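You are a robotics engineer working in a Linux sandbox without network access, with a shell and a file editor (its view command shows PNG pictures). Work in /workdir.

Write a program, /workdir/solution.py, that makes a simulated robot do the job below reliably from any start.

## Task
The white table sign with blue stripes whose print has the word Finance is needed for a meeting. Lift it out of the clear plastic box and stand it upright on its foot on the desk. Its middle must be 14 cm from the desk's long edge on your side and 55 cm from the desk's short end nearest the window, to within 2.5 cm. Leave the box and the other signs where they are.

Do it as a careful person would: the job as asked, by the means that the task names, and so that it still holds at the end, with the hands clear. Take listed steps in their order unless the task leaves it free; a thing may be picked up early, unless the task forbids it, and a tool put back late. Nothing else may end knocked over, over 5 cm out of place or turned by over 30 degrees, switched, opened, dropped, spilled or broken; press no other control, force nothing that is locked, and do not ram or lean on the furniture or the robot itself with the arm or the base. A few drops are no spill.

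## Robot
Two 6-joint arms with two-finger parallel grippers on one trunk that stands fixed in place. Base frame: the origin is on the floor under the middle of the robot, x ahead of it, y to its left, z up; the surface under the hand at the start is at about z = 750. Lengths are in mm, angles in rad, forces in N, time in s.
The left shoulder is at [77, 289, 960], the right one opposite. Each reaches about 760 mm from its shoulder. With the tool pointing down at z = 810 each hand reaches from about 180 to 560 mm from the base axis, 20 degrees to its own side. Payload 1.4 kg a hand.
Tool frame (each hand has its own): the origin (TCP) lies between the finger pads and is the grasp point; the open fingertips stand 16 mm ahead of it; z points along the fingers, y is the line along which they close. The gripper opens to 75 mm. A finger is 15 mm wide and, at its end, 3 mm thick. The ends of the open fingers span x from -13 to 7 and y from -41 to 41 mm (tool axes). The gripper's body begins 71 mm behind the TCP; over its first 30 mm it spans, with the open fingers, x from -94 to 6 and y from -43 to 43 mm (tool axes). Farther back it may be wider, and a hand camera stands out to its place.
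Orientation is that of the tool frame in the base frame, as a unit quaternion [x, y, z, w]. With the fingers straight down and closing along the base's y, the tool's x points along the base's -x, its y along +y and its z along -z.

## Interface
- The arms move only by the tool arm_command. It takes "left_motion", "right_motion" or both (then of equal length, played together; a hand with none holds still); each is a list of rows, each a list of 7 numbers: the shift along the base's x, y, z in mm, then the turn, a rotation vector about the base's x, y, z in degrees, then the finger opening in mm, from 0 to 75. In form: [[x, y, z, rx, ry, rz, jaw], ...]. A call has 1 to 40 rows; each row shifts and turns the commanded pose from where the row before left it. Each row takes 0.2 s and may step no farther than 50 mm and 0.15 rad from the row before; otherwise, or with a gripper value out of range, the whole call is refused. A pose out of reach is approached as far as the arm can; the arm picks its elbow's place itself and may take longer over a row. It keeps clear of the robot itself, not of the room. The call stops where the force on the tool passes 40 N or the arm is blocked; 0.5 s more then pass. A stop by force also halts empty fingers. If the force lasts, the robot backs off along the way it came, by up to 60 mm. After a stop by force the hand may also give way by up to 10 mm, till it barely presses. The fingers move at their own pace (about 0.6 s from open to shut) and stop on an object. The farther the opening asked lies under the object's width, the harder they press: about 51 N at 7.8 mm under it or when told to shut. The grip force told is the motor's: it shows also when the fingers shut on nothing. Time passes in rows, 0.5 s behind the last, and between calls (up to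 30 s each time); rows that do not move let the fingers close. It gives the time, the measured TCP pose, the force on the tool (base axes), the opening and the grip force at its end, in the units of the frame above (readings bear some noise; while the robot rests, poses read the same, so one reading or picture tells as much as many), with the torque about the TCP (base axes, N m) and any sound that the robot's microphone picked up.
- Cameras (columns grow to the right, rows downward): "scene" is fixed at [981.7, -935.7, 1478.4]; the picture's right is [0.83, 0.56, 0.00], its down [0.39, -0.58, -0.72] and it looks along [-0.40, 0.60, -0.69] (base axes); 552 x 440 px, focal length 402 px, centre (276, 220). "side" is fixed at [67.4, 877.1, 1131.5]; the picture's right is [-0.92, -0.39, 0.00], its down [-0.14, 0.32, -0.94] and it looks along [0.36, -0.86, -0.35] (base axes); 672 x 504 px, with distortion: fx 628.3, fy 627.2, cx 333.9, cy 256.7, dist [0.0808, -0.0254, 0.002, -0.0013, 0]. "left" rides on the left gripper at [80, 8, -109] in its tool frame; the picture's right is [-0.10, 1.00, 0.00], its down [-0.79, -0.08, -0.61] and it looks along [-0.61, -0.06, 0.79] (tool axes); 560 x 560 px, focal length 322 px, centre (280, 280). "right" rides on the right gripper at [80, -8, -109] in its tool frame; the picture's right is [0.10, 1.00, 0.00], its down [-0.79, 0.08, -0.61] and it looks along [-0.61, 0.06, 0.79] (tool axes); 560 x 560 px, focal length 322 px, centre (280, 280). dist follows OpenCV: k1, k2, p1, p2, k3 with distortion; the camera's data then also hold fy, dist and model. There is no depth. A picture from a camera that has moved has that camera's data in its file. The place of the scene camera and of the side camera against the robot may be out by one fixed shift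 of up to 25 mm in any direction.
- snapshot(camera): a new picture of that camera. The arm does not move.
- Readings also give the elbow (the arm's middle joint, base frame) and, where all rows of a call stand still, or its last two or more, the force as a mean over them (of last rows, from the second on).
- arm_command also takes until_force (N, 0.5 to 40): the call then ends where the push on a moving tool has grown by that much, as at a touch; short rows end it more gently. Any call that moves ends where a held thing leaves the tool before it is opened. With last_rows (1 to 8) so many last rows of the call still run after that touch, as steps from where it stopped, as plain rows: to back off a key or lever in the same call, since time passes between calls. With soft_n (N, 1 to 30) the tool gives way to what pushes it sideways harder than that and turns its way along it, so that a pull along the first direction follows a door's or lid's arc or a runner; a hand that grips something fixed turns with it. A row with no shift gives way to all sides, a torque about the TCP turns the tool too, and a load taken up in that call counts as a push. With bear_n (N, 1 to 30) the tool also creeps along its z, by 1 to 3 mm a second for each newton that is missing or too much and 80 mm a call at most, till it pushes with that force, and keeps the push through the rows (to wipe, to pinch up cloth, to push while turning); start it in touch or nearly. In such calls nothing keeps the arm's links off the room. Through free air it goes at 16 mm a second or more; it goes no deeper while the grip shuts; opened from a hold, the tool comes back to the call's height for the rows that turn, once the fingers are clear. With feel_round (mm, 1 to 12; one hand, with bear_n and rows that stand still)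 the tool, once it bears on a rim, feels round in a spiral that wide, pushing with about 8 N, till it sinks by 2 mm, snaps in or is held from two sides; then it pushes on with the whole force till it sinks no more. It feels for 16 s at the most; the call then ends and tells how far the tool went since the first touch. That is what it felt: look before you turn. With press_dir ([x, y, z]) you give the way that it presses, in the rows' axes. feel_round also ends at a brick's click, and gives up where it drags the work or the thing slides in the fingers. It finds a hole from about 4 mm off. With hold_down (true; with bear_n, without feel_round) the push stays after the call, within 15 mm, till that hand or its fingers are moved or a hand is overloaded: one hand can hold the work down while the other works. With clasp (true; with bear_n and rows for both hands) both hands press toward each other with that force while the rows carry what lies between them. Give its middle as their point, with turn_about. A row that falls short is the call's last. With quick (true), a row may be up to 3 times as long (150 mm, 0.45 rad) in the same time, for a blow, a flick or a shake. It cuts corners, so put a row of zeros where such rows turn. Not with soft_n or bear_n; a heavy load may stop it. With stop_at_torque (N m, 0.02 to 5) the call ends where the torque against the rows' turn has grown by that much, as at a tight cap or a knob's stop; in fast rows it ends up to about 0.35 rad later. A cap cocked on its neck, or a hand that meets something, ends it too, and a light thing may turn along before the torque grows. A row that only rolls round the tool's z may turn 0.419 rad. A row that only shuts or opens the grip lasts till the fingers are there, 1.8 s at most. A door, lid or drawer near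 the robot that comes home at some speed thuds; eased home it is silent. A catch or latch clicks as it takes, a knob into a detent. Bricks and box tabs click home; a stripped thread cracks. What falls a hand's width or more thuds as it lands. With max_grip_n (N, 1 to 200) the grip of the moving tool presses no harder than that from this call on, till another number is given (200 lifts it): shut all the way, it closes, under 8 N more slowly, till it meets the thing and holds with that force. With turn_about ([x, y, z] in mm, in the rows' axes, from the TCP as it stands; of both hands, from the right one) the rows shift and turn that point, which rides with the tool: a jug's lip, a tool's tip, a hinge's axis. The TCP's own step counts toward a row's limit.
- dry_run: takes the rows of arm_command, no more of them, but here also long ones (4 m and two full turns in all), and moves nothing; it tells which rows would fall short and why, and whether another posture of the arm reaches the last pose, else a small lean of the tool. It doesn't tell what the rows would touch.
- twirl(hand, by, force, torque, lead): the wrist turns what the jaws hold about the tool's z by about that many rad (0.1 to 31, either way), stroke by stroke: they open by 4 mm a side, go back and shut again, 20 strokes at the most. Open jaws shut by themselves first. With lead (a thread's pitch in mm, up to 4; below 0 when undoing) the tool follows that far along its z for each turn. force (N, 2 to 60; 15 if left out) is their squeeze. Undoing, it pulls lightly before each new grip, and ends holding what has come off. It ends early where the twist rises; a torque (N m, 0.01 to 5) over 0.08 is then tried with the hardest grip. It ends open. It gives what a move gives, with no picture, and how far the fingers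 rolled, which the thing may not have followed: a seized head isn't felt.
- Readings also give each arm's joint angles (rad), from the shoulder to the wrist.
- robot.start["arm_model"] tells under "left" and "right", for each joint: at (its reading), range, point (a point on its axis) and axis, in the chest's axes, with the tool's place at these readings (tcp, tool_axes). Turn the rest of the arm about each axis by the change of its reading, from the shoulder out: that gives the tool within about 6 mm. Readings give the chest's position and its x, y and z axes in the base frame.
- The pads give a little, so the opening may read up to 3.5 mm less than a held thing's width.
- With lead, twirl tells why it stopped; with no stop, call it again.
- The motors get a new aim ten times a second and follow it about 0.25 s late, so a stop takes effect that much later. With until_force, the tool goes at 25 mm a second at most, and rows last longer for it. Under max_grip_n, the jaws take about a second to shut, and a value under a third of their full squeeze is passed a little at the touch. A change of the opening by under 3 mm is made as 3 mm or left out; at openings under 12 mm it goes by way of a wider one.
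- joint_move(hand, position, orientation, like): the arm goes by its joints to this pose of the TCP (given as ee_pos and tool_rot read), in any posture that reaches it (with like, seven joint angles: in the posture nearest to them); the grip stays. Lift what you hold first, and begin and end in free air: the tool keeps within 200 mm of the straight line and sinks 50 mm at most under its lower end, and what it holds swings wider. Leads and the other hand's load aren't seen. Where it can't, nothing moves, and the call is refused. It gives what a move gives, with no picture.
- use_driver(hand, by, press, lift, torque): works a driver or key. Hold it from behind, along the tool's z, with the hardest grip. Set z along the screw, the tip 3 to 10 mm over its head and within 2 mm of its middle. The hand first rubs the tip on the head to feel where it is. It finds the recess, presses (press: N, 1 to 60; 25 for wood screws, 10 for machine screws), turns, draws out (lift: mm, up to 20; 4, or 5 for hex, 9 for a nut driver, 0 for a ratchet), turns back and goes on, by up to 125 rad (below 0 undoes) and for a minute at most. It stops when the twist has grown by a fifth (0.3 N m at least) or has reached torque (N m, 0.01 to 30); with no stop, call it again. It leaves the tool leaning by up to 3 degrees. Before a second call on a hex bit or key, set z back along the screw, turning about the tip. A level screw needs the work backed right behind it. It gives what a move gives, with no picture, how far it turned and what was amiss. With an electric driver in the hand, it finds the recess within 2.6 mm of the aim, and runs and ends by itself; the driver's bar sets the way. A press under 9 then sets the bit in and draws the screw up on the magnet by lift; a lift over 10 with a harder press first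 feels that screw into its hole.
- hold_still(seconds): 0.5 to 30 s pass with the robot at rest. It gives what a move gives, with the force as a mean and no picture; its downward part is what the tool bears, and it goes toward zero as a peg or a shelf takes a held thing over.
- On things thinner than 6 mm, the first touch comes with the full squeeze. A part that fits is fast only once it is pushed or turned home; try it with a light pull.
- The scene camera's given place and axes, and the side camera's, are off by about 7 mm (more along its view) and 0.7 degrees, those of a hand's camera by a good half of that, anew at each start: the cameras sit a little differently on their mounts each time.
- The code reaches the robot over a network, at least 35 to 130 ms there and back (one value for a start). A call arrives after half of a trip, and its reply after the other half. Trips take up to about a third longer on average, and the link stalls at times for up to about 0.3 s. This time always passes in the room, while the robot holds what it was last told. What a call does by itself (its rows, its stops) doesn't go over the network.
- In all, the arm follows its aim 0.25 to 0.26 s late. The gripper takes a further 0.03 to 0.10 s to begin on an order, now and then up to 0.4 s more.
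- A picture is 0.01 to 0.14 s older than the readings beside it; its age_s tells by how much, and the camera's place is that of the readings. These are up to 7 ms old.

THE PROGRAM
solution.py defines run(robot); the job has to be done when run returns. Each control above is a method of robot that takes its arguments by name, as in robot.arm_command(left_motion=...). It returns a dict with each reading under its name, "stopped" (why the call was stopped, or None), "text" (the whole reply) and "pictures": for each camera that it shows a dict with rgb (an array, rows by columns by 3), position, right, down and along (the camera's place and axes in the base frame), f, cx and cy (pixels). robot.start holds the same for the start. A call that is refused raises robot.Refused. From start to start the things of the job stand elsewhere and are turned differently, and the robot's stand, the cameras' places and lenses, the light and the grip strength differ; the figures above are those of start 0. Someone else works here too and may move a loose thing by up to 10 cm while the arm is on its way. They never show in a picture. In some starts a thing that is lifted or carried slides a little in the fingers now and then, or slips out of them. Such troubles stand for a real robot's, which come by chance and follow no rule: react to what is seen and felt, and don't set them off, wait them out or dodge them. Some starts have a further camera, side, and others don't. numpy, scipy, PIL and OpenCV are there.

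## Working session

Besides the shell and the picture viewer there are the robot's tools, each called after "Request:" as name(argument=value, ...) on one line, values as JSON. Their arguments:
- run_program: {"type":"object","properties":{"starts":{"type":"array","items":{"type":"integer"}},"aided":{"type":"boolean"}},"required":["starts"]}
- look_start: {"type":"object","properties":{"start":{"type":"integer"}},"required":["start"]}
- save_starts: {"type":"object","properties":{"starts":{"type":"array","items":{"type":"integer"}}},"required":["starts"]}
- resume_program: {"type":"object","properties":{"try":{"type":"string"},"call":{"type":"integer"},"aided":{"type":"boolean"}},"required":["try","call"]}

Start 0 reads:
time: 0.0
left_ee_pos: [314.0, 116.6, 949.1]
left_tool_rot: [0.0, 1.0, 0.003, 0.003]
left_force: [-0.5, 0.1, 0.3]
left_wrist_torque: [0.03, 0.0, 0.01]
left_width: 75.0
left_grip_force: 0.1
left_joint angles: [0.555, 0.3, 0.0, 1.6, 1.237, 1.578, 0.555]
left_elbow: [143.1, 248.0, 1212.1]
right_ee_pos: [385.8, -261.8, 948.8]
right_tool_rot: [0.0, 1.0, 0.004, 0.002]
right_force: [-0.4, 0.3, 0.6]
right_wrist_torque: [0.04, 0.0, -0.02]
right_width: 75.0
right_grip_force: 0.0
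right_joint angles: [0.099, 0.386, 0.0, 1.487, 1.265, 1.562, 0.099]
right_elbow: [179.1, -287.9, 1205.0]
chest position: [-0.0, -0.1, 959.8]
chest axes: [[1.0, -0.0002, 0.0], [0.0002, 1.0, 0.0], [0.0, 0.0, 1.0]]
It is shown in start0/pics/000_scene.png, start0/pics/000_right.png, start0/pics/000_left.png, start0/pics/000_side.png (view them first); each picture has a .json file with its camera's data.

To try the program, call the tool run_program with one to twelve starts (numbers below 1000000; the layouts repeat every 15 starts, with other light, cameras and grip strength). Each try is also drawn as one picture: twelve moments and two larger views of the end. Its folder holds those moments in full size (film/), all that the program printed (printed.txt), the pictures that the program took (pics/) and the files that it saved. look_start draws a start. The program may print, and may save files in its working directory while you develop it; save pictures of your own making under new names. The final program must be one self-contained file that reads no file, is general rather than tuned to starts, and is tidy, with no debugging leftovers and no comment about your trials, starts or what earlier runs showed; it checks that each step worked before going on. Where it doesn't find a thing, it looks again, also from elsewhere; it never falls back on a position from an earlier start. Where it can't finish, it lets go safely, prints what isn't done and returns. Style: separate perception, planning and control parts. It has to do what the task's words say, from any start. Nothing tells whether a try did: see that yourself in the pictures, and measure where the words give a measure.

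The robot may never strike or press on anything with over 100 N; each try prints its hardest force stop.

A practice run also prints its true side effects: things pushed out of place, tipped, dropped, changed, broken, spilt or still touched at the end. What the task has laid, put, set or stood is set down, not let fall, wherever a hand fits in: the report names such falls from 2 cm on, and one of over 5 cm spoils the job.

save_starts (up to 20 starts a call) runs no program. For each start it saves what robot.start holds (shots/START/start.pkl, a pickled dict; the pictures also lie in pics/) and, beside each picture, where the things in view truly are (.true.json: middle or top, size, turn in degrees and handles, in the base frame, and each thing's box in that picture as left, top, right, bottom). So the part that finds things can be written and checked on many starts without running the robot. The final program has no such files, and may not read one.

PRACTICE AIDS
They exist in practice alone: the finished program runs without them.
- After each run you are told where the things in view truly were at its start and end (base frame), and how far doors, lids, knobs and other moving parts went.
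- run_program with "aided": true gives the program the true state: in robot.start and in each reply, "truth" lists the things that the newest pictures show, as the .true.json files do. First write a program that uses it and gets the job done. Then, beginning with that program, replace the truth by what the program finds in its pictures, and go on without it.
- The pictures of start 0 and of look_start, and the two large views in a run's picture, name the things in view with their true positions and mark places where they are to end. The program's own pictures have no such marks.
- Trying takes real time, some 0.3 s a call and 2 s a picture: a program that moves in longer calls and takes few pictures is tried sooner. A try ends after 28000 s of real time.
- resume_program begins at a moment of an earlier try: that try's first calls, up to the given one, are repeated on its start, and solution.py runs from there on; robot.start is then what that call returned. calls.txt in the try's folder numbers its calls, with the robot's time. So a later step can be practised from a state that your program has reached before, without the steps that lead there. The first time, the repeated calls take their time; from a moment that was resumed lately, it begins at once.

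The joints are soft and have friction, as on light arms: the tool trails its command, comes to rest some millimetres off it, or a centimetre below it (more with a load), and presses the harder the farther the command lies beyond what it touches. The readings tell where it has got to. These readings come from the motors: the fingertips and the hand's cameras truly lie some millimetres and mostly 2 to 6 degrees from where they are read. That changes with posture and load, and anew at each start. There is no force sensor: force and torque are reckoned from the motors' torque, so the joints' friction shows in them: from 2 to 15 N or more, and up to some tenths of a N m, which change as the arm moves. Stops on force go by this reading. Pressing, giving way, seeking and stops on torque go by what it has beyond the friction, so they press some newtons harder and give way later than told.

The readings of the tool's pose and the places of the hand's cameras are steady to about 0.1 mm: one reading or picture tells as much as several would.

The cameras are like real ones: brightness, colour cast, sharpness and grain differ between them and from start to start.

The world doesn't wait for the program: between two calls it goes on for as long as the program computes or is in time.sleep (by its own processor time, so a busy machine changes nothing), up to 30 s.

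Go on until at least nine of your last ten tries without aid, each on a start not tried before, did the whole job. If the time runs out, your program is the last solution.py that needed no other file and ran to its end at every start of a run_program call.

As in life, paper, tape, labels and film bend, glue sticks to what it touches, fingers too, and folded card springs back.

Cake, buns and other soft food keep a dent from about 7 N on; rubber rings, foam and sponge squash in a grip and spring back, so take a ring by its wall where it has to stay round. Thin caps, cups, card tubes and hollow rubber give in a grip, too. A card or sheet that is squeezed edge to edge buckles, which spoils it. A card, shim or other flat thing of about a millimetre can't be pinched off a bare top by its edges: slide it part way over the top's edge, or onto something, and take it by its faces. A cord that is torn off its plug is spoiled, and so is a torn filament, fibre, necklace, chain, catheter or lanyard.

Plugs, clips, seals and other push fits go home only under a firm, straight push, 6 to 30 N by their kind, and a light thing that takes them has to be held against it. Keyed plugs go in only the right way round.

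```bash
cd /workdir; ls -laR . | head -60; for f in start0/pics/*.json; do echo $f; cat $f; echo; done; nproc; free -g; python3 -c "import sys,numpy,scipy,cv2,PIL;print(sys.version,numpy.__version__,scipy.__version__,cv2.__version__,PIL.__version__)"; pip list 2>/dev/null
```

```text
.:
total 16
drwxr-xr-x  4 agent agent 4096 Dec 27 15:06 .
drwxr-xr-x 22 root  root  4096 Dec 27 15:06 ..
drwxr-xr-x  2 agent agent 4096 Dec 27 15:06 pics
drwxr-xr-x  3 agent agent 4096 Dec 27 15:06 start0

./pics:
total 8
drwxr-xr-x 2 agent agent 4096 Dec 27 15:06 .
drwxr-xr-x 4 agent agent 4096 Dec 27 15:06 ..

./start0:
total 12
drwxr-xr-x 3 agent agent 4096 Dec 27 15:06 .
drwxr-xr-x 4 agent agent 4096 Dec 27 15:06 ..
drwxr-xr-x 2 agent agent 4096 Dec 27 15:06 pics

./start0/pics:
total 1596
drwxr-xr-x 2 agent agent   4096 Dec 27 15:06 .
drwxr-xr-x 3 agent agent   4096 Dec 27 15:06 ..
-rw-r--r-- 1 agent agent    196 Jan  1  1970 000_left.json
-rw-r--r-- 1 agent agent 437402 Jan  1  1970 000_left.png
-rw-r--r-- 1 agent agent    196 Jan  1  1970 000_right.json
-rw-r--r-- 1 agent agent 395067 Jan  1  1970 000_right.png
-rw-r--r-- 1 agent agent    196 Jan  1  1970 000_scene.json
-rw-r--r-- 1 agent agent 331550 Jan  1  1970 000_scene.png
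-rw-r--r-- 1 agent agent    274 Jan  1  1970 000_side.json
-rw-r--r-- 1 agent agent 438967 Jan  1  1970 000_side.png
start0/pics/000_left.json
{"position": [232.7, 123.3, 1058.1], "right": [0.0976, 0.9953, 0.0045], "down": [0.7845, -0.0796, 0.615], "along": [0.6124, -0.0565, -0.7885], "f": 322.1, "cx": 280.0, "cy": 280.0, "age_s": 0.098}
start0/pics/000_right.json
{"position": [306.0, -271.0, 1057.2], "right": [-0.0979, 0.9952, 0.0081], "down": [0.7855, 0.0723, 0.6146], "along": [0.611, 0.0666, -0.7888], "f": 322.1, "cx": 280.0, "cy": 280.0, "age_s": 0.088}
start0/pics/000_scene.json
{"position": [981.7, -935.7, 1478.4], "right": [0.8316, 0.5554, 0.0], "down": [0.3857, -0.5775, -0.7196], "along": [-0.3997, 0.5983, -0.6944], "f": 402.4, "cx": 276.0, "cy": 220.0, "age_s": 0.091}
start0/pics/000_side.json
{"position": [67.4, 877.1, 1131.5], "right": [-0.9215, -0.3883, 0.0], "down": [-0.1354, 0.3213, -0.9373], "along": [0.3639, -0.8637, -0.3487], "f": 628.3, "cx": 333.9, "cy": 256.7, "fy": 627.2, "dist": [0.0808, -0.0254, 0.002, -0.0013, 0], "model": "radial", "age_s": 0.104}
2
               total        used        free      shared  buff/cache   available
Mem:               3           0           3           0           0           3
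Swap:              0           0           0
3.13.15 (main, Aug  5 2026, 12:25:43) [GCC 15.3.0] 2.3.5 1.16.1 4.12.0 12.3.0
```

View /workdir/start0/pics/000_scene.png

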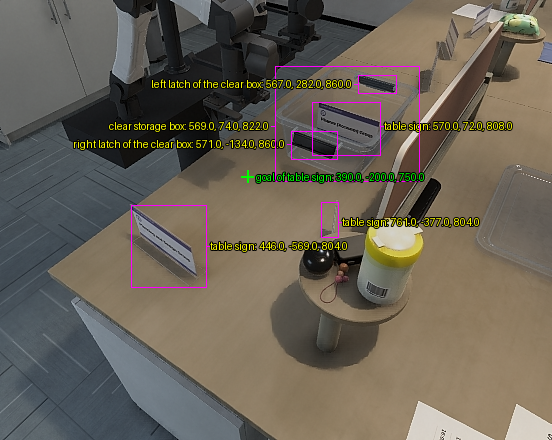

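View /workdir/start0/pics/000_right.png

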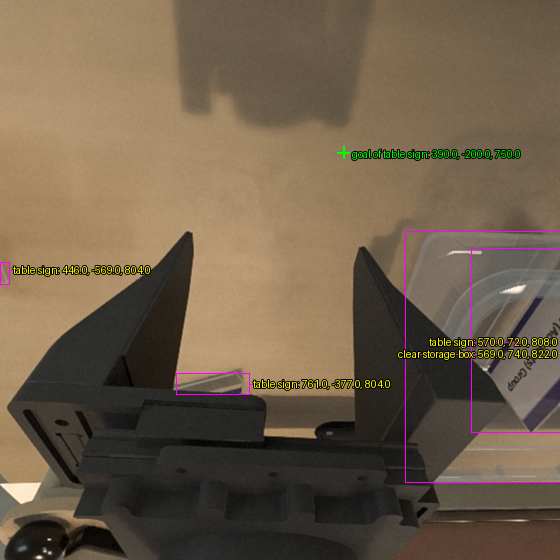

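View /workdir/start0/pics/000_left.png

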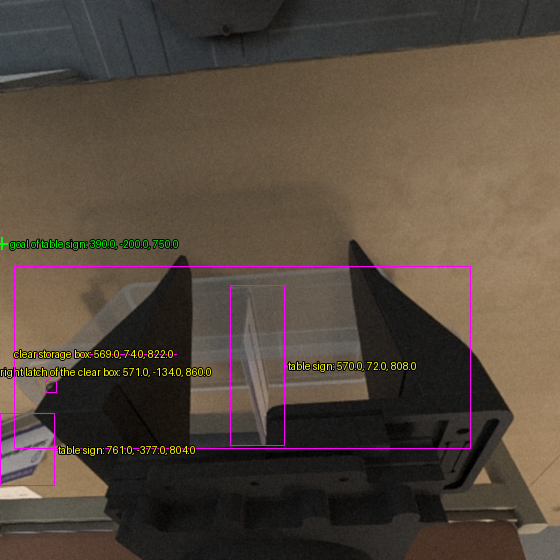

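View /workdir/start0/pics/000_side.png

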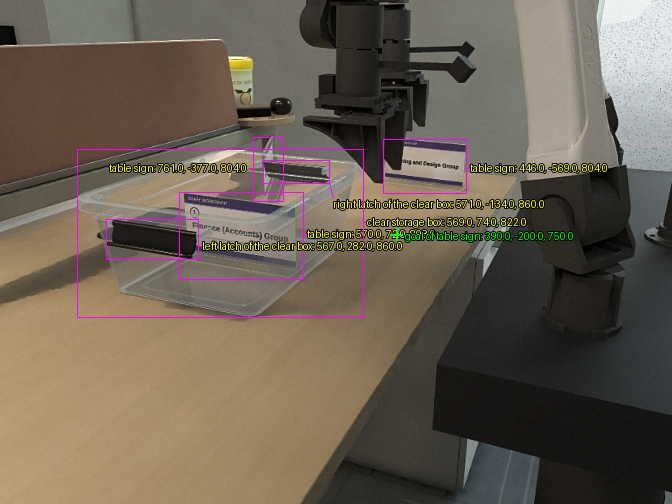

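Request:
save_starts(starts=[0,1,2,3,4,5,6,7,8,9,10,11,12,13,14,15,16,17,18,19])

```text
shots/0: start.pkl, pics/000_scene.true.json, pics/000_right.true.json, pics/000_left.true.json, pics/000_side.true.json
shots/1: start.pkl, pics/000_scene.true.json, pics/000_right.true.json, pics/000_left.true.json, pics/000_side.true.json
shots/2: start.pkl, pics/000_scene.true.json, pics/000_right.true.json, pics/000_left.true.json, pics/000_side.true.json
shots/3: start.pkl, pics/000_scene.true.json, pics/000_right.true.json, pics/000_left.true.json, pics/000_side.true.json
shots/4: start.pkl, pics/000_scene.true.json, pics/000_right.true.json, pics/000_left.true.json, pics/000_side.true.json
shots/5: start.pkl, pics/000_scene.true.json, pics/000_right.true.json, pics/000_left.true.json, pics/000_side.true.json
shots/6: start.pkl, pics/000_scene.true.json, pics/000_right.true.json, pics/000_left.true.json, pics/000_side.true.json
shots/7: start.pkl, pics/000_scene.true.json, pics/000_right.true.json, pics/000_left.true.json, pics/000_side.true.json
shots/8: start.pkl, pics/000_scene.true.json, pics/000_right.true.json, pics/000_left.true.json, pics/000_side.true.json
shots/9: start.pkl, pics/000_scene.true.json, pics/000_right.true.json, pics/000_left.true.json, pics/000_side.true.json
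shots/10: start.pkl, pics/000_scene.true.json, pics/000_right.true.json, pics/000_left.true.json, pics/000_side.true.json
shots/11: start.pkl, pics/000_scene.true.json, pics/000_right.true.json, pics/000_left.true.json, pics/000_side.true.json
shots/12: start.pkl, pics/000_scene.true.json, pics/000_right.true.json, pics/000_left.true.json, pics/000_side.true.json
shots/13: start.pkl, pics/000_scene.true.json, pics/000_right.true.json, pics/000_left.true.json, pics/000_side.true.json
shots/14: start.pkl, pics/000_scene.true.json, pics/000_right.true.json, pics/000_left.true.json, pics/000_side.true.json
shots/15: start.pkl, pics/000_scene.true.json, pics/000_right.true.json, pics/000_left.true.json, pics/000_side.true.json
shots/16: start.pkl, pics/000_scene.true.json, pics/000_right.true.json, pics/000_left.true.json, pics/000_side.true.json
shots/17: start.pkl, pics/000_scene.true.json, pics/000_right.true.json, pics/000_left.true.json, pics/000_side.true.json
shots/18: start.pkl, pics/000_scene.true.json, pics/000_right.true.json, pics/000_left.true.json, pics/000_side.true.json
shots/19: start.pkl, pics/000_scene.true.json, pics/000_right.true.json, pics/000_left.true.json, pics/000_side.true.json
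```

```bash
cd /workdir; ls -R shots/0; cat shots/0/pics/000_scene.true.json; echo; python3 -c "
import pickle,numpy as np
d=pickle.load(open('shots/0/start.pkl','rb'))
for k,v in d.items():
    if k=='pictures':
        for c,p in v.items():
            print(c,{a:(b.shape if hasattr(b,'shape') else b) for a,b in p.items()})
    else: print(k,':',v)
"
```

```text
shots/0:
pics
start.pkl

shots/0/pics:
000_left.json
000_left.png
000_left.true.json
000_right.json
000_right.png
000_right.true.json
000_scene.json
000_scene.png
000_scene.true.json
000_side.json
000_side.png
000_side.true.json
{"time_s": 0.0, "things": [{"name": "table sign", "centre": [570.0, 72.0, 808.0], "size": [200.0, 50.0, 108.0], "yaw": 0.0, "tilt": 0, "foot_top_z": [754.0, 861.0], "box": [312, 102, 380, 155]}, {"name": "right desk", "top": [540.0, -130.0, 750.0], "size": [1160.0, 520.0], "yaw": -90.0}, {"name": "right latch of the clear box", "centre": [571.0, -134.0, 860.0], "handles": [[571.0, -132.0, 848.0]], "moves": "turns", "axis": [1.0, 0.01, 0.0], "pivot": [571.0, -128.0, 874.0], "now": 158.0, "shut_open": [0.0, 158.0], "box": [291, 131, 337, 159]}, {"name": "clear storage box", "centre": [569.0, 74.0, 822.0], "size": [413.0, 295.0, 145.0], "yaw": -89.0, "tilt": 0, "foot_top_z": [750.0, 895.0], "box": [275, 66, 419, 181]}, {"name": "left latch of the clear box", "centre": [567.0, 282.0, 860.0], "handles": [[567.0, 280.0, 848.0]], "moves": "turns", "axis": [-1.0, -0.01, 0.0], "pivot": [567.0, 276.0, 874.0], "now": 158.0, "shut_open": [0.0, 158.0], "box": [358, 75, 396, 93]}, {"name": "table sign", "centre": [446.0, -569.0, 804.0], "size": [200.0, 50.0, 108.0], "yaw": 174.0, "tilt": 0, "foot_top_z": [750.0, 857.0], "box": [131, 205, 206, 287]}, {"name": "table sign", "centre": [761.0, -377.0,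 804.0], "size": [200.0, 50.0, 108.0], "yaw": -67.0, "tilt": 0, "foot_top_z": [750.0, 857.0], "box": [321, 202, 338, 237]}]}
stopped : None
text : time: 0.0
left_ee_pos: [314.0, 116.6, 949.1]
left_tool_rot: [0.0, 1.0, 0.003, 0.003]
left_force: [-0.5, 0.1, 0.3]
left_wrist_torque: [0.03, 0.0, 0.01]
left_width: 75.0
left_grip_force: 0.1
left_joint angles: [0.555, 0.3, 0.0, 1.6, 1.237, 1.578, 0.555]
left_elbow: [143.1, 248.0, 1212.1]
right_ee_pos: [385.8, -261.8, 948.8]
right_tool_rot: [0.0, 1.0, 0.004, 0.002]
right_force: [-0.4, 0.3, 0.6]
right_wrist_torque: [0.04, 0.0, -0.02]
right_width: 75.0
right_grip_force: 0.0
right_joint angles: [0.099, 0.386, 0.0, 1.487, 1.265, 1.562, 0.099]
right_elbow: [179.1, -287.9, 1205.0]
chest position: [-0.0, -0.1, 959.8]
chest axes: [[1.0, -0.0002, 0.0], [0.0002, 1.0, 0.0], [0.0, 0.0, 1.0]]
time : 0.0
left_ee_pos : [314.0, 116.6, 949.1]
left_tool_rot : [0.0, 1.0, 0.003, 0.003]
left_force : [-0.5, 0.1, 0.3]
left_wrist_torque : [0.03, 0.0, 0.01]
left_width : 75.0
left_grip_force : 0.1
left_joint angles : [0.555, 0.3, 0.0, 1.6, 1.237, 1.578, 0.555]
left_elbow : [143.1, 248.0, 1212.1]
right_ee_pos : [385.8, -261.8, 948.8]
right_tool_rot : [0.0, 1.0, 0.004, 0.002]
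right_force : [-0.4, 0.3, 0.6]
right_wrist_torque : [0.04, 0.0, -0.02]
right_width : 75.0
right_grip_force : 0.0
right_joint angles : [0.099, 0.386, 0.0, 1.487, 1.265, 1.562, 0.099]
right_elbow : [179.1, -287.9, 1205.0]
chest position : [-0.0, -0.1, 959.8]
chest axes : [[1.0, -0.0002, 0.0], [0.0002, 1.0, 0.0], [0.0, 0.0, 1.0]]
scene {'position': (3,), 'right': (3,), 'down': (3,), 'along': (3,), 'f': 402.4, 'cx': 276.0, 'cy': 220.0, 'age_s': 0.091, 'rgb': (440, 552, 3)}
right {'position': (3,), 'right': (3,), 'down': (3,), 'along': (3,), 'f': 322.1, 'cx': 280.0, 'cy': 280.0, 'age_s': 0.088, 'rgb': (560, 560, 3)}
left {'position': (3,), 'right': (3,), 'down': (3,), 'along': (3,), 'f': 322.1, 'cx': 280.0, 'cy': 280.0, 'age_s': 0.098, 'rgb': (560, 560, 3)}
side {'position': (3,), 'right': (3,), 'down': (3,), 'along': (3,), 'f': 628.3, 'cx': 333.9, 'cy': 256.7, 'fy': 627.2, 'dist': (5,), 'model': 'radial', 'age_s': 0.104, 'rgb': (504, 672, 3)}
arm_model : {'left': {'at': [0.55501, 0.29985, 0.0, 1.60099, 1.23831, 1.57743, 0.55449], 'range': [[-2.58309, 3.01942], [-1.53589, 2.05949], [0.0, 0.0], [0.03491, 3.05433], [-1.53589, 1.53589], [0.03491, 3.10669], [-2.05949, 2.05949]], 'point': [[60.0, 300.0, -40.9], [77.0, 289.4, 0.0], [77.0, 289.4, 0.0], [143.3, 248.3, 252.2], [356.8, 116.0, 229.5], [390.5, 95.1, 155.6], [357.2, 116.1, 120.2]], 'axis': [[0.0, 0.0, -1.0], [0.5269, 0.8499, 0.0], [0.0, 0.0, 0.0], [0.5269, 0.8499, 0.0], [0.5269, 0.8499, 0.0], [0.8499, -0.5269, 0.0024], [-0.0056, -0.0044, 1.0]], 'slides': [False, False, False, False, False, False, False], 'tcp': [313.9, 116.7, -11.0], 'tool_axes': [[-1.0, 0.0004, -0.0056], [0.0004, 1.0, 0.0044], [0.0056, 0.0044, -1.0]]}, 'right': {'at': [0.09913, 0.38502, 0.0, 1.48615, 1.26571, 1.56224, 0.09913], 'range': [[-2.58309, 3.01942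], [-1.53589, 2.05949], [0.0, 0.0], [0.03491, 3.05433], [-1.53589, 1.53589], [0.03491, 3.10669], [-2.05949, 2.05949]], 'point': [[60.0, -300.0, -40.9], [79.9, -298.0, 0.0], [79.9, -298.0, 0.0], [178.6, -288.2, 244.7], [429.1, -263.2, 229.5], [468.8, -259.3, 155.7], [429.6, -262.9, 120.2]], 'axis': [[0.0, 0.0, 1.0], [-0.0991, 0.9951, 0.0], [0.0, 0.0, 0.0], [-0.0991, 0.9951, 0.0], [-0.0991, 0.9951, 0.0], [-0.9951, -0.0991, -0.0047], [0.0038, 0.0089, -1.0]], 'slides': [False, False, False, False, False, False, False], 'tcp': [386.1, -261.7, -11.0], 'tool_axes': [[-1.0, -0.0001, -0.0038], [-0.0001, 1.0, 0.0089], [0.0038, 0.0089, -1.0]]}}
```

```bash
cd /workdir; python3 -c "
import pickle,numpy as np,json,glob
for s in range(20):
    d=pickle.load(open(f'shots/{s}/start.pkl','rb'))
    print('---',s,list(d['pictures']), d['left_ee_pos'], d['right_ee_pos'], d['chest position'])
    print('  scene',d['pictures']['scene']['position'],d['pictures']['scene']['f'],d['pictures']['scene']['rgb'].shape, 'side',d['pictures'].get('side',{}).get('position'), d['pictures']['left']['f'],d['pictures']['left']['rgb'].shape)
    seen={}
    for f in glob.glob(f'shots/{s}/pics/*.true.json'):
        for t in json.load(open(f))['things']:
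            seen[(t['name'],str(t.get('centre',t.get('top'))))]=t
    for k in sorted(seen):
        t=seen[k]
        if 'latch' in k[0]: continue
        print('  ',k,t.get('size'),t.get('yaw'),t.get('tilt'),t.get('foot_top_z'))
"
```

```text
--- 0 ['scene', 'right', 'left', 'side'] [314.0, 116.6, 949.1] [385.8, -261.8, 948.8] [-0.0, -0.1, 959.8]
  scene [ 981.7 -935.7 1478.4] 402.4 (440, 552, 3) side [  67.4  877.1 1131.5] 322.1 (560, 560, 3)
   ('clear storage box', '[569.0, 74.0, 822.0]') [413.0, 295.0, 145.0] -89.0 0 [750.0, 895.0]
   ('right desk', '[540.0, -130.0, 750.0]') [1160.0, 520.0] -90.0 None None
   ('table sign', '[446.0, -569.0, 804.0]') [200.0, 50.0, 108.0] 174.0 0 [750.0, 857.0]
   ('table sign', '[570.0, 72.0, 808.0]') [200.0, 50.0, 108.0] 0.0 0 [754.0, 861.0]
   ('table sign', '[761.0, -377.0, 804.0]') [200.0, 50.0, 108.0] -67.0 0 [750.0, 857.0]
--- 1 ['scene', 'right', 'left', 'side'] [315.6, 533.8, 951.1] [309.2, -122.8, 984.6] [-0.2, -0.0, 960.0]
  scene [1286.6 -383.7 1597.7] 451.8 (440, 552, 3) side [-322.9  641.5 1376.4] 322.1 (560, 560, 3)
   ('clear storage box', '[519.0, 240.0, 822.0]') [413.0, 295.0, 145.0] -89.0 0 [750.0, 895.0]
   ('right desk', '[490.0, -130.0, 750.0]') [1160.0, 520.0] -90.0 None None
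   ('table sign', '[396.0, -403.0, 804.0]') [200.0, 50.0, 108.0] 174.0 0 [750.0, 857.0]
   ('table sign', '[520.0, 238.0, 808.0]') [200.0, 50.0, 108.0] 0.0 0 [754.0, 861.0]
   ('table sign', '[600.0, 650.0, 804.0]') [200.0, 50.0, 108.0] -76.0 0 [750.0, 857.0]
--- 2 ['scene', 'right', 'left', 'side'] [308.6, 546.1, 950.9] [261.6, -82.4, 987.5] [0.0, 0.0, 959.9]
  scene [1159.7 -134.4 1801.7] 468.9 (440, 552, 3) side [  299.1 -1446.1  1384.2] 322.1 (560, 560, 3)
   ('clear storage box', '[472.0, 221.0, 822.0]') [413.0, 295.0, 145.0] -89.0 0 [750.0, 895.0]
   ('right desk', '[540.0, -80.0, 750.0]') [1160.0, 520.0] -90.0 None None
   ('table sign', '[349.0, -421.0, 804.0]') [200.0, 50.0, 108.0] 174.0 0 [750.0, 857.0]
   ('table sign', '[473.0, 219.0, 808.0]') [200.0, 50.0, 108.0] 0.0 0 [754.0, 861.0]
   ('table sign', '[650.0, 700.0, 804.0]') [200.0, 50.0, 108.0] -76.0 0 [750.0, 857.0]
--- 3 ['scene', 'right', 'left', 'side'] [275.8, 573.1, 950.6] [268.5, -52.2, 993.5] [0.1, 0.1, 960.0]
  scene [1329.9 -263.2 1558.4] 433.3 (440, 552, 3) side [ 625.6 1024.3 1204.8] 322.1 (560, 560, 3)
   ('clear storage box', '[519.0, 328.0, 822.0]') [413.0, 295.0, 145.0] -89.0 0 [750.0, 895.0]
   ('right desk', '[490.0, -80.0, 750.0]') [1160.0, 520.0] -90.0 None None
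   ('table sign', '[396.0, -315.0, 804.0]') [200.0, 50.0, 108.0] 174.0 0 [750.0, 857.0]
   ('table sign', '[520.0, 326.0, 808.0]') [200.0, 50.0, 108.0] 0.0 0 [754.0, 861.0]
   ('table sign', '[600.0, 700.0, 804.0]') [200.0, 50.0, 108.0] -76.0 0 [750.0, 857.0]
--- 4 ['scene', 'right', 'left', 'side'] [328.3, 521.8, 950.1] [346.3, -187.2, 948.7] [0.2, 0.1, 960.1]
  scene [1024.3 -775.  1730.6] 361.6 (440, 552, 3) side [ 668.2  988.6 1234.9] 322.1 (560, 560, 3)
   ('clear storage box', '[619.0, 244.0, 822.0]') [413.0, 295.0, 145.0] -89.0 0 [750.0, 895.0]
   ('right desk', '[590.0, -180.0, 750.0]') [1160.0, 520.0] -90.0 None None
   ('table sign', '[496.0, -399.0, 804.0]') [200.0, 50.0, 108.0] 174.0 0 [750.0, 857.0]
   ('table sign', '[620.0, 242.0, 808.0]') [200.0, 50.0, 108.0] 0.0 0 [754.0, 861.0]
   ('table sign', '[700.0, 600.0, 804.0]') [200.0, 50.0, 108.0] -76.0 0 [750.0, 857.0]
--- 5 ['scene', 'right', 'left', 'side'] [274.8, 449.4, 976.7] [332.4, -213.0, 949.0] [-0.0, -0.0, 959.9]
  scene [ 1082.2 -1023.1  1892.1] 519.2 (440, 552, 3) side [ 605.3  923.8 1225. ] 322.1 (560, 560, 3)
   ('clear storage box', '[569.0, 132.0, 822.0]') [413.0, 295.0, 145.0] -89.0 0 [750.0, 895.0]
   ('right desk', '[540.0, -130.0, 750.0]') [1160.0, 520.0] -90.0 None None
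   ('table sign', '[446.0, -511.0, 804.0]') [200.0, 50.0, 108.0] 174.0 0 [750.0, 857.0]
   ('table sign', '[570.0, 130.0, 808.0]') [200.0, 50.0, 108.0] 0.0 0 [754.0, 861.0]
--- 6 ['scene', 'right', 'left', 'side'] [270.2, 456.3, 969.1] [290.8, -163.5, 979.3] [0.0, -0.1, 960.0]
  scene [ 911.8 -940.9 1561.1] 368.4 (440, 552, 3) side [ 752.7  844.1 1327. ] 322.1 (560, 560, 3)
   ('clear storage box', '[519.0, 214.0, 822.0]') [413.0, 295.0, 145.0] -89.0 0 [750.0, 895.0]
   ('right desk', '[490.0, -180.0, 750.0]') [1160.0, 520.0] -90.0 None None
   ('table sign', '[396.0, -429.0, 804.0]') [200.0, 50.0, 108.0] 174.0 0 [750.0, 857.0]
   ('table sign', '[520.0, 212.0, 808.0]') [200.0, 50.0, 108.0] 0.0 0 [754.0, 861.0]
   ('table sign', '[600.0, 600.0, 804.0]') [200.0, 50.0, 108.0] -76.0 0 [750.0, 857.0]
--- 7 ['scene', 'right', 'left', 'side'] [250.1, 478.6, 976.1] [312.1, -115.5, 949.6] [-0.2, 0.1, 960.1]
  scene [1101.5 -737.5 2054. ] 505.5 (440, 552, 3) side [1160.5 -891.  1217.5] 322.1 (560, 560, 3)
   ('clear storage box', '[521.0, 221.0, 822.0]') [413.0, 295.0, 145.0] -89.0 0 [750.0, 895.0]
   ('right desk', '[540.0, -80.0, 750.0]') [1160.0, 520.0] -90.0 None None
   ('table sign', '[398.0, -421.0, 804.0]') [200.0, 50.0, 108.0] 174.0 0 [750.0, 857.0]
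   ('table sign', '[522.0, 219.0, 808.0]') [200.0, 50.0, 108.0] 0.0 0 [754.0, 861.0]
   ('table sign', '[713.0, -230.0, 804.0]') [200.0, 50.0, 108.0] -67.0 0 [750.0, 857.0]
--- 8 ['scene', 'right', 'left', 'side'] [317.1, 532.3, 949.5] [260.3, -77.3, 986.0] [-0.1, -0.0, 960.1]
  scene [1222.5  -98.3 1781.6] 456.0 (440, 552, 3) side [ 756.8 1284.8 1445.2] 322.1 (560, 560, 3)
   ('clear storage box', '[569.0, 238.0, 822.0]') [413.0, 295.0, 145.0] -89.0 0 [750.0, 895.0]
   ('right desk', '[540.0, -130.0, 750.0]') [1160.0, 520.0] -90.0 None None
   ('table sign', '[446.0, -405.0, 804.0]') [200.0, 50.0, 108.0] 174.0 0 [750.0, 857.0]
   ('table sign', '[570.0, 236.0, 808.0]') [200.0, 50.0, 108.0] 0.0 0 [754.0, 861.0]
   ('table sign', '[650.0, 650.0, 804.0]') [200.0, 50.0, 108.0] -76.0 0 [750.0, 857.0]
--- 9 ['scene', 'right', 'left', 'side'] [369.7, 319.5, 949.1] [269.0, -48.2, 948.7] [-0.0, 0.0, 960.0]
  scene [ 936.3 -715.3 1662.8] 367.8 (440, 552, 3) side [ 307.4  989.6 1167.5] 322.1 (560, 560, 3)
   ('clear storage box', '[519.0, 340.0, 822.0]') [413.0, 295.0, 145.0] -89.0 0 [750.0, 895.0]
   ('right desk', '[490.0, -80.0, 750.0]') [1160.0, 520.0] -90.0 None None
   ('table sign', '[396.0, -303.0, 804.0]') [200.0, 50.0, 108.0] 174.0 0 [750.0, 857.0]
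   ('table sign', '[520.0, 338.0, 808.0]') [200.0, 50.0, 108.0] 0.0 0 [754.0, 861.0]
--- 10 ['scene', 'right', 'left', 'side'] [292.9, 420.7, 947.1] [313.7, -238.4, 1022.3] [-0.0, 0.1, 959.9]
  scene [ 640.5 -783.2 1823.1] 368.7 (440, 552, 3) side [  128.8 -1210.2  1189.5] 322.1 (560, 560, 3)
   ('clear storage box', '[519.0, 73.0, 822.0]') [413.0, 295.0, 145.0] -89.0 0 [750.0, 895.0]
   ('right desk', '[490.0, -180.0, 750.0]') [1160.0, 520.0] -90.0 None None
   ('table sign', '[396.0, -570.0, 804.0]') [200.0, 50.0, 108.0] 174.0 0 [750.0, 857.0]
   ('table sign', '[520.0, 71.0, 808.0]') [200.0, 50.0, 108.0] 0.0 0 [754.0, 861.0]
   ('table sign', '[600.0, 600.0, 804.0]') [200.0, 50.0, 108.0] -76.0 0 [750.0, 857.0]
--- 11 ['scene', 'right', 'left', 'side'] [353.3, 490.8, 950.5] [337.4, -203.7, 948.9] [-0.2, 0.0, 959.9]
  scene [ 630.8 -741.6 1822.1] 377.8 (440, 552, 3) side [-242.6  764.7 1124.1] 322.1 (560, 560, 3)
   ('clear storage box', '[519.0, 95.0, 822.0]') [413.0, 295.0, 145.0] -89.0 0 [750.0, 895.0]
   ('right desk', '[490.0, -130.0, 750.0]') [1160.0, 520.0] -90.0 None None
   ('table sign', '[396.0, -548.0, 804.0]') [200.0, 50.0, 108.0] 174.0 0 [750.0, 857.0]
   ('table sign', '[520.0, 93.0, 808.0]') [200.0, 50.0, 108.0] 0.0 0 [754.0, 861.0]
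   ('table sign', '[600.0, 650.0, 804.0]') [200.0, 50.0, 108.0] -76.0 0 [750.0, 857.0]
   ('table sign', '[711.0, -357.0, 804.0]') [200.0, 50.0, 108.0] -67.0 0 [750.0, 857.0]
--- 12 ['scene', 'right', 'left', 'side'] [319.1, 534.7, 950.5] [316.7, -102.8, 986.5] [-0.1, 0.0, 960.1]
  scene [ 112.4  761.2 2081. ] 538.7 (440, 552, 3) side [  170.6 -1442.7  1328.3] 322.1 (560, 560, 3)
   ('clear storage box', '[569.0, 185.0, 822.0]') [413.0, 295.0, 145.0] -89.0 0 [750.0, 895.0]
   ('right desk', '[540.0, -80.0, 750.0]') [1160.0, 520.0] -90.0 None None
   ('table sign', '[446.0, -458.0, 804.0]') [200.0, 50.0, 108.0] 174.0 0 [750.0, 857.0]
   ('table sign', '[570.0, 183.0, 808.0]') [200.0, 50.0, 108.0] 0.0 0 [754.0, 861.0]
   ('table sign', '[650.0, 700.0, 804.0]') [200.0, 50.0, 108.0] -76.0 0 [750.0, 857.0]
--- 13 ['scene', 'right', 'left', 'side'] [272.7, 452.4, 985.7] [300.6, -142.4, 1021.0] [-0.0, -0.1, 959.9]
  scene [ 906.5 -861.5 1681.7] 360.0 (440, 552, 3) side [ 690.5  902.  1246.6] 322.1 (560, 560, 3)
   ('clear storage box', '[569.0, 197.0, 822.0]') [413.0, 295.0, 145.0] -89.0 0 [750.0, 895.0]
   ('right desk', '[540.0, -180.0, 750.0]') [1160.0, 520.0] -90.0 None None
   ('table sign', '[446.0, -446.0, 804.0]') [200.0, 50.0, 108.0] 174.0 0 [750.0, 857.0]
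   ('table sign', '[570.0, 195.0, 808.0]') [200.0, 50.0, 108.0] 0.0 0 [754.0, 861.0]
--- 14 ['scene', 'right', 'left', 'side'] [333.8, 514.6, 950.2] [346.1, -183.5, 949.2] [0.1, 0.2, 960.1]
  scene [ 608.9 -972.5 1696. ] 367.8 (440, 552, 3) side [ 618.   952.9 1319.1] 322.1 (560, 560, 3)
   ('clear storage box', '[619.0, 217.0, 822.0]') [413.0, 295.0, 145.0] -89.0 0 [750.0, 895.0]
   ('right desk', '[590.0, -180.0, 750.0]') [1160.0, 520.0] -90.0 None None
   ('table sign', '[496.0, -426.0, 804.0]') [200.0, 50.0, 108.0] 174.0 0 [750.0, 857.0]
   ('table sign', '[620.0, 215.0, 808.0]') [200.0, 50.0, 108.0] 0.0 0 [754.0, 861.0]
   ('table sign', '[700.0, 600.0, 804.0]') [200.0, 50.0, 108.0] -76.0 0 [750.0, 857.0]
--- 15 ['scene', 'right', 'left', 'side'] [313.0, 111.5, 976.9] [356.9, -246.2, 971.4] [0.2, 0.1, 959.9]
  scene [ 900.4 -741.2 1734.4] 382.2 (440, 552, 3) side [  642.4 -1501.1  1375.6] 322.1 (560, 560, 3)
   ('clear storage box', '[569.0, 74.0, 822.0]') [413.0, 295.0, 145.0] -89.0 0 [750.0, 895.0]
   ('right desk', '[540.0, -130.0, 750.0]') [1160.0, 520.0] -90.0 None None
   ('table sign', '[446.0, -569.0, 804.0]') [200.0, 50.0, 108.0] 174.0 0 [750.0, 857.0]
   ('table sign', '[570.0, 72.0, 808.0]') [200.0, 50.0, 108.0] 0.0 0 [754.0, 861.0]
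--- 16 ['scene', 'right', 'left', 'side'] [317.1, 537.9, 951.4] [322.2, -86.3, 949.8] [-0.0, -0.0, 960.0]
  scene [1124.  -482.2 1726.1] 453.2 (440, 552, 3) side [ 751.5  904.5 1369.9] 322.1 (560, 560, 3)
   ('clear storage box', '[519.0, 240.0, 822.0]') [413.0, 295.0, 145.0] -89.0 0 [750.0, 895.0]
   ('right desk', '[490.0, -130.0, 750.0]') [1160.0, 520.0] -90.0 None None
   ('table sign', '[396.0, -403.0, 804.0]') [200.0, 50.0, 108.0] 174.0 0 [750.0, 857.0]
   ('table sign', '[520.0, 238.0, 808.0]') [200.0, 50.0, 108.0] 0.0 0 [754.0, 861.0]
   ('table sign', '[600.0, 650.0, 804.0]') [200.0, 50.0, 108.0] -76.0 0 [750.0, 857.0]
   ('table sign', '[711.0, -211.0, 804.0]') [200.0, 50.0, 108.0] -67.0 0 [750.0, 857.0]
--- 17 ['scene', 'right', 'left', 'side'] [249.9, 478.9, 1016.8] [321.3, -90.3, 948.4] [-0.0, 0.3, 959.8]
  scene [1056.9 -467.3 1772.6] 408.0 (440, 552, 3) side [ 711.1   65.6 1987.9] 322.1 (560, 560, 3)
   ('clear storage box', '[472.0, 221.0, 822.0]') [413.0, 295.0, 145.0] -89.0 0 [750.0, 895.0]
   ('right desk', '[540.0, -80.0, 750.0]') [1160.0, 520.0] -90.0 None None
   ('table sign', '[349.0, -421.0, 804.0]') [200.0, 50.0, 108.0] 174.0 0 [750.0, 857.0]
   ('table sign', '[473.0, 219.0, 808.0]') [200.0, 50.0, 108.0] 0.0 0 [754.0, 861.0]
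   ('table sign', '[664.0, -230.0, 804.0]') [200.0, 50.0, 108.0] -67.0 0 [750.0, 857.0]
--- 18 ['scene', 'right', 'left', 'side'] [226.9, 504.4, 1012.2] [271.3, -35.6, 970.6] [0.1, 0.1, 959.8]
  scene [ 982.2 -511.  1768.5] 382.6 (440, 552, 3) side [ 938.7  836.  1260.8] 322.1 (560, 560, 3)
   ('clear storage box', '[519.0, 328.0, 822.0]') [413.0, 295.0, 145.0] -89.0 0 [750.0, 895.0]
   ('right desk', '[490.0, -80.0, 750.0]') [1160.0, 520.0] -90.0 None None
   ('table sign', '[396.0, -315.0, 804.0]') [200.0, 50.0, 108.0] 174.0 0 [750.0, 857.0]
   ('table sign', '[520.0, 326.0, 808.0]') [200.0, 50.0, 108.0] 0.0 0 [754.0, 861.0]
--- 19 ['scene', 'right', 'left', 'side'] [329.9, 524.6, 950.7] [356.3, -166.3, 949.0] [0.1, -0.1, 959.9]
  scene [1369.8 -624.4 1524.8] 478.1 (440, 552, 3) side [1113.4  837.5 1217.1] 322.1 (560, 560, 3)
   ('clear storage box', '[619.0, 244.0, 822.0]') [413.0, 295.0, 145.0] -89.0 0 [750.0, 895.0]
   ('right desk', '[590.0, -180.0, 750.0]') [1160.0, 520.0] -90.0 None None
   ('table sign', '[496.0, -399.0, 804.0]') [200.0, 50.0, 108.0] 174.0 0 [750.0, 857.0]
   ('table sign', '[620.0, 242.0, 808.0]') [200.0, 50.0, 108.0] 0.0 0 [754.0, 861.0]
   ('table sign', '[700.0, 600.0, 804.0]') [200.0, 50.0, 108.0] -76.0 0 [750.0, 857.0]
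```

```bash
cd /workdir; mkdir -p dev; cat > dev/mont.py <<'E'
import pickle,numpy as np,cv2,sys
def mont(ims,cols,fn,labels=None):
    h=max(i.shape[0] for i in ims);w=max(i.shape[1] for i in ims)
    rows=(len(ims)+cols-1)//cols
    M=np.zeros((rows*h,cols*w,3),np.uint8)
    for k,i in enumerate(ims):
        i=np.ascontiguousarray(i).copy()
        if i.ndim==2: i=np.dstack([i]*3)
        if labels: cv2.putText(i,str(labels[k]),(5,22),0,0.7,(255,255,0),2)
        M[k//cols*h:k//cols*h+i.shape[0],k%cols*w:k%cols*w+i.shape[1]]=i
    cv2.imwrite(fn,M[...,::-1])
if __name__=='__main__':
    for cam in ['scene','side','left','right']:
        for a,b in [(0,9),(9,18)]:
            ims=[];L=[]
            for s in range(a,b):
                d=pickle.load(open(f'shots/{s}/start.pkl','rb'))
                if cam in d['pictures']: ims.append(d['pictures'][cam]['rgb']);L.append(s)
            mont(ims,3,f'dev/m_{cam}_{a}.png',L)
E
python3 dev/mont.py
```

```text
(no output)
```

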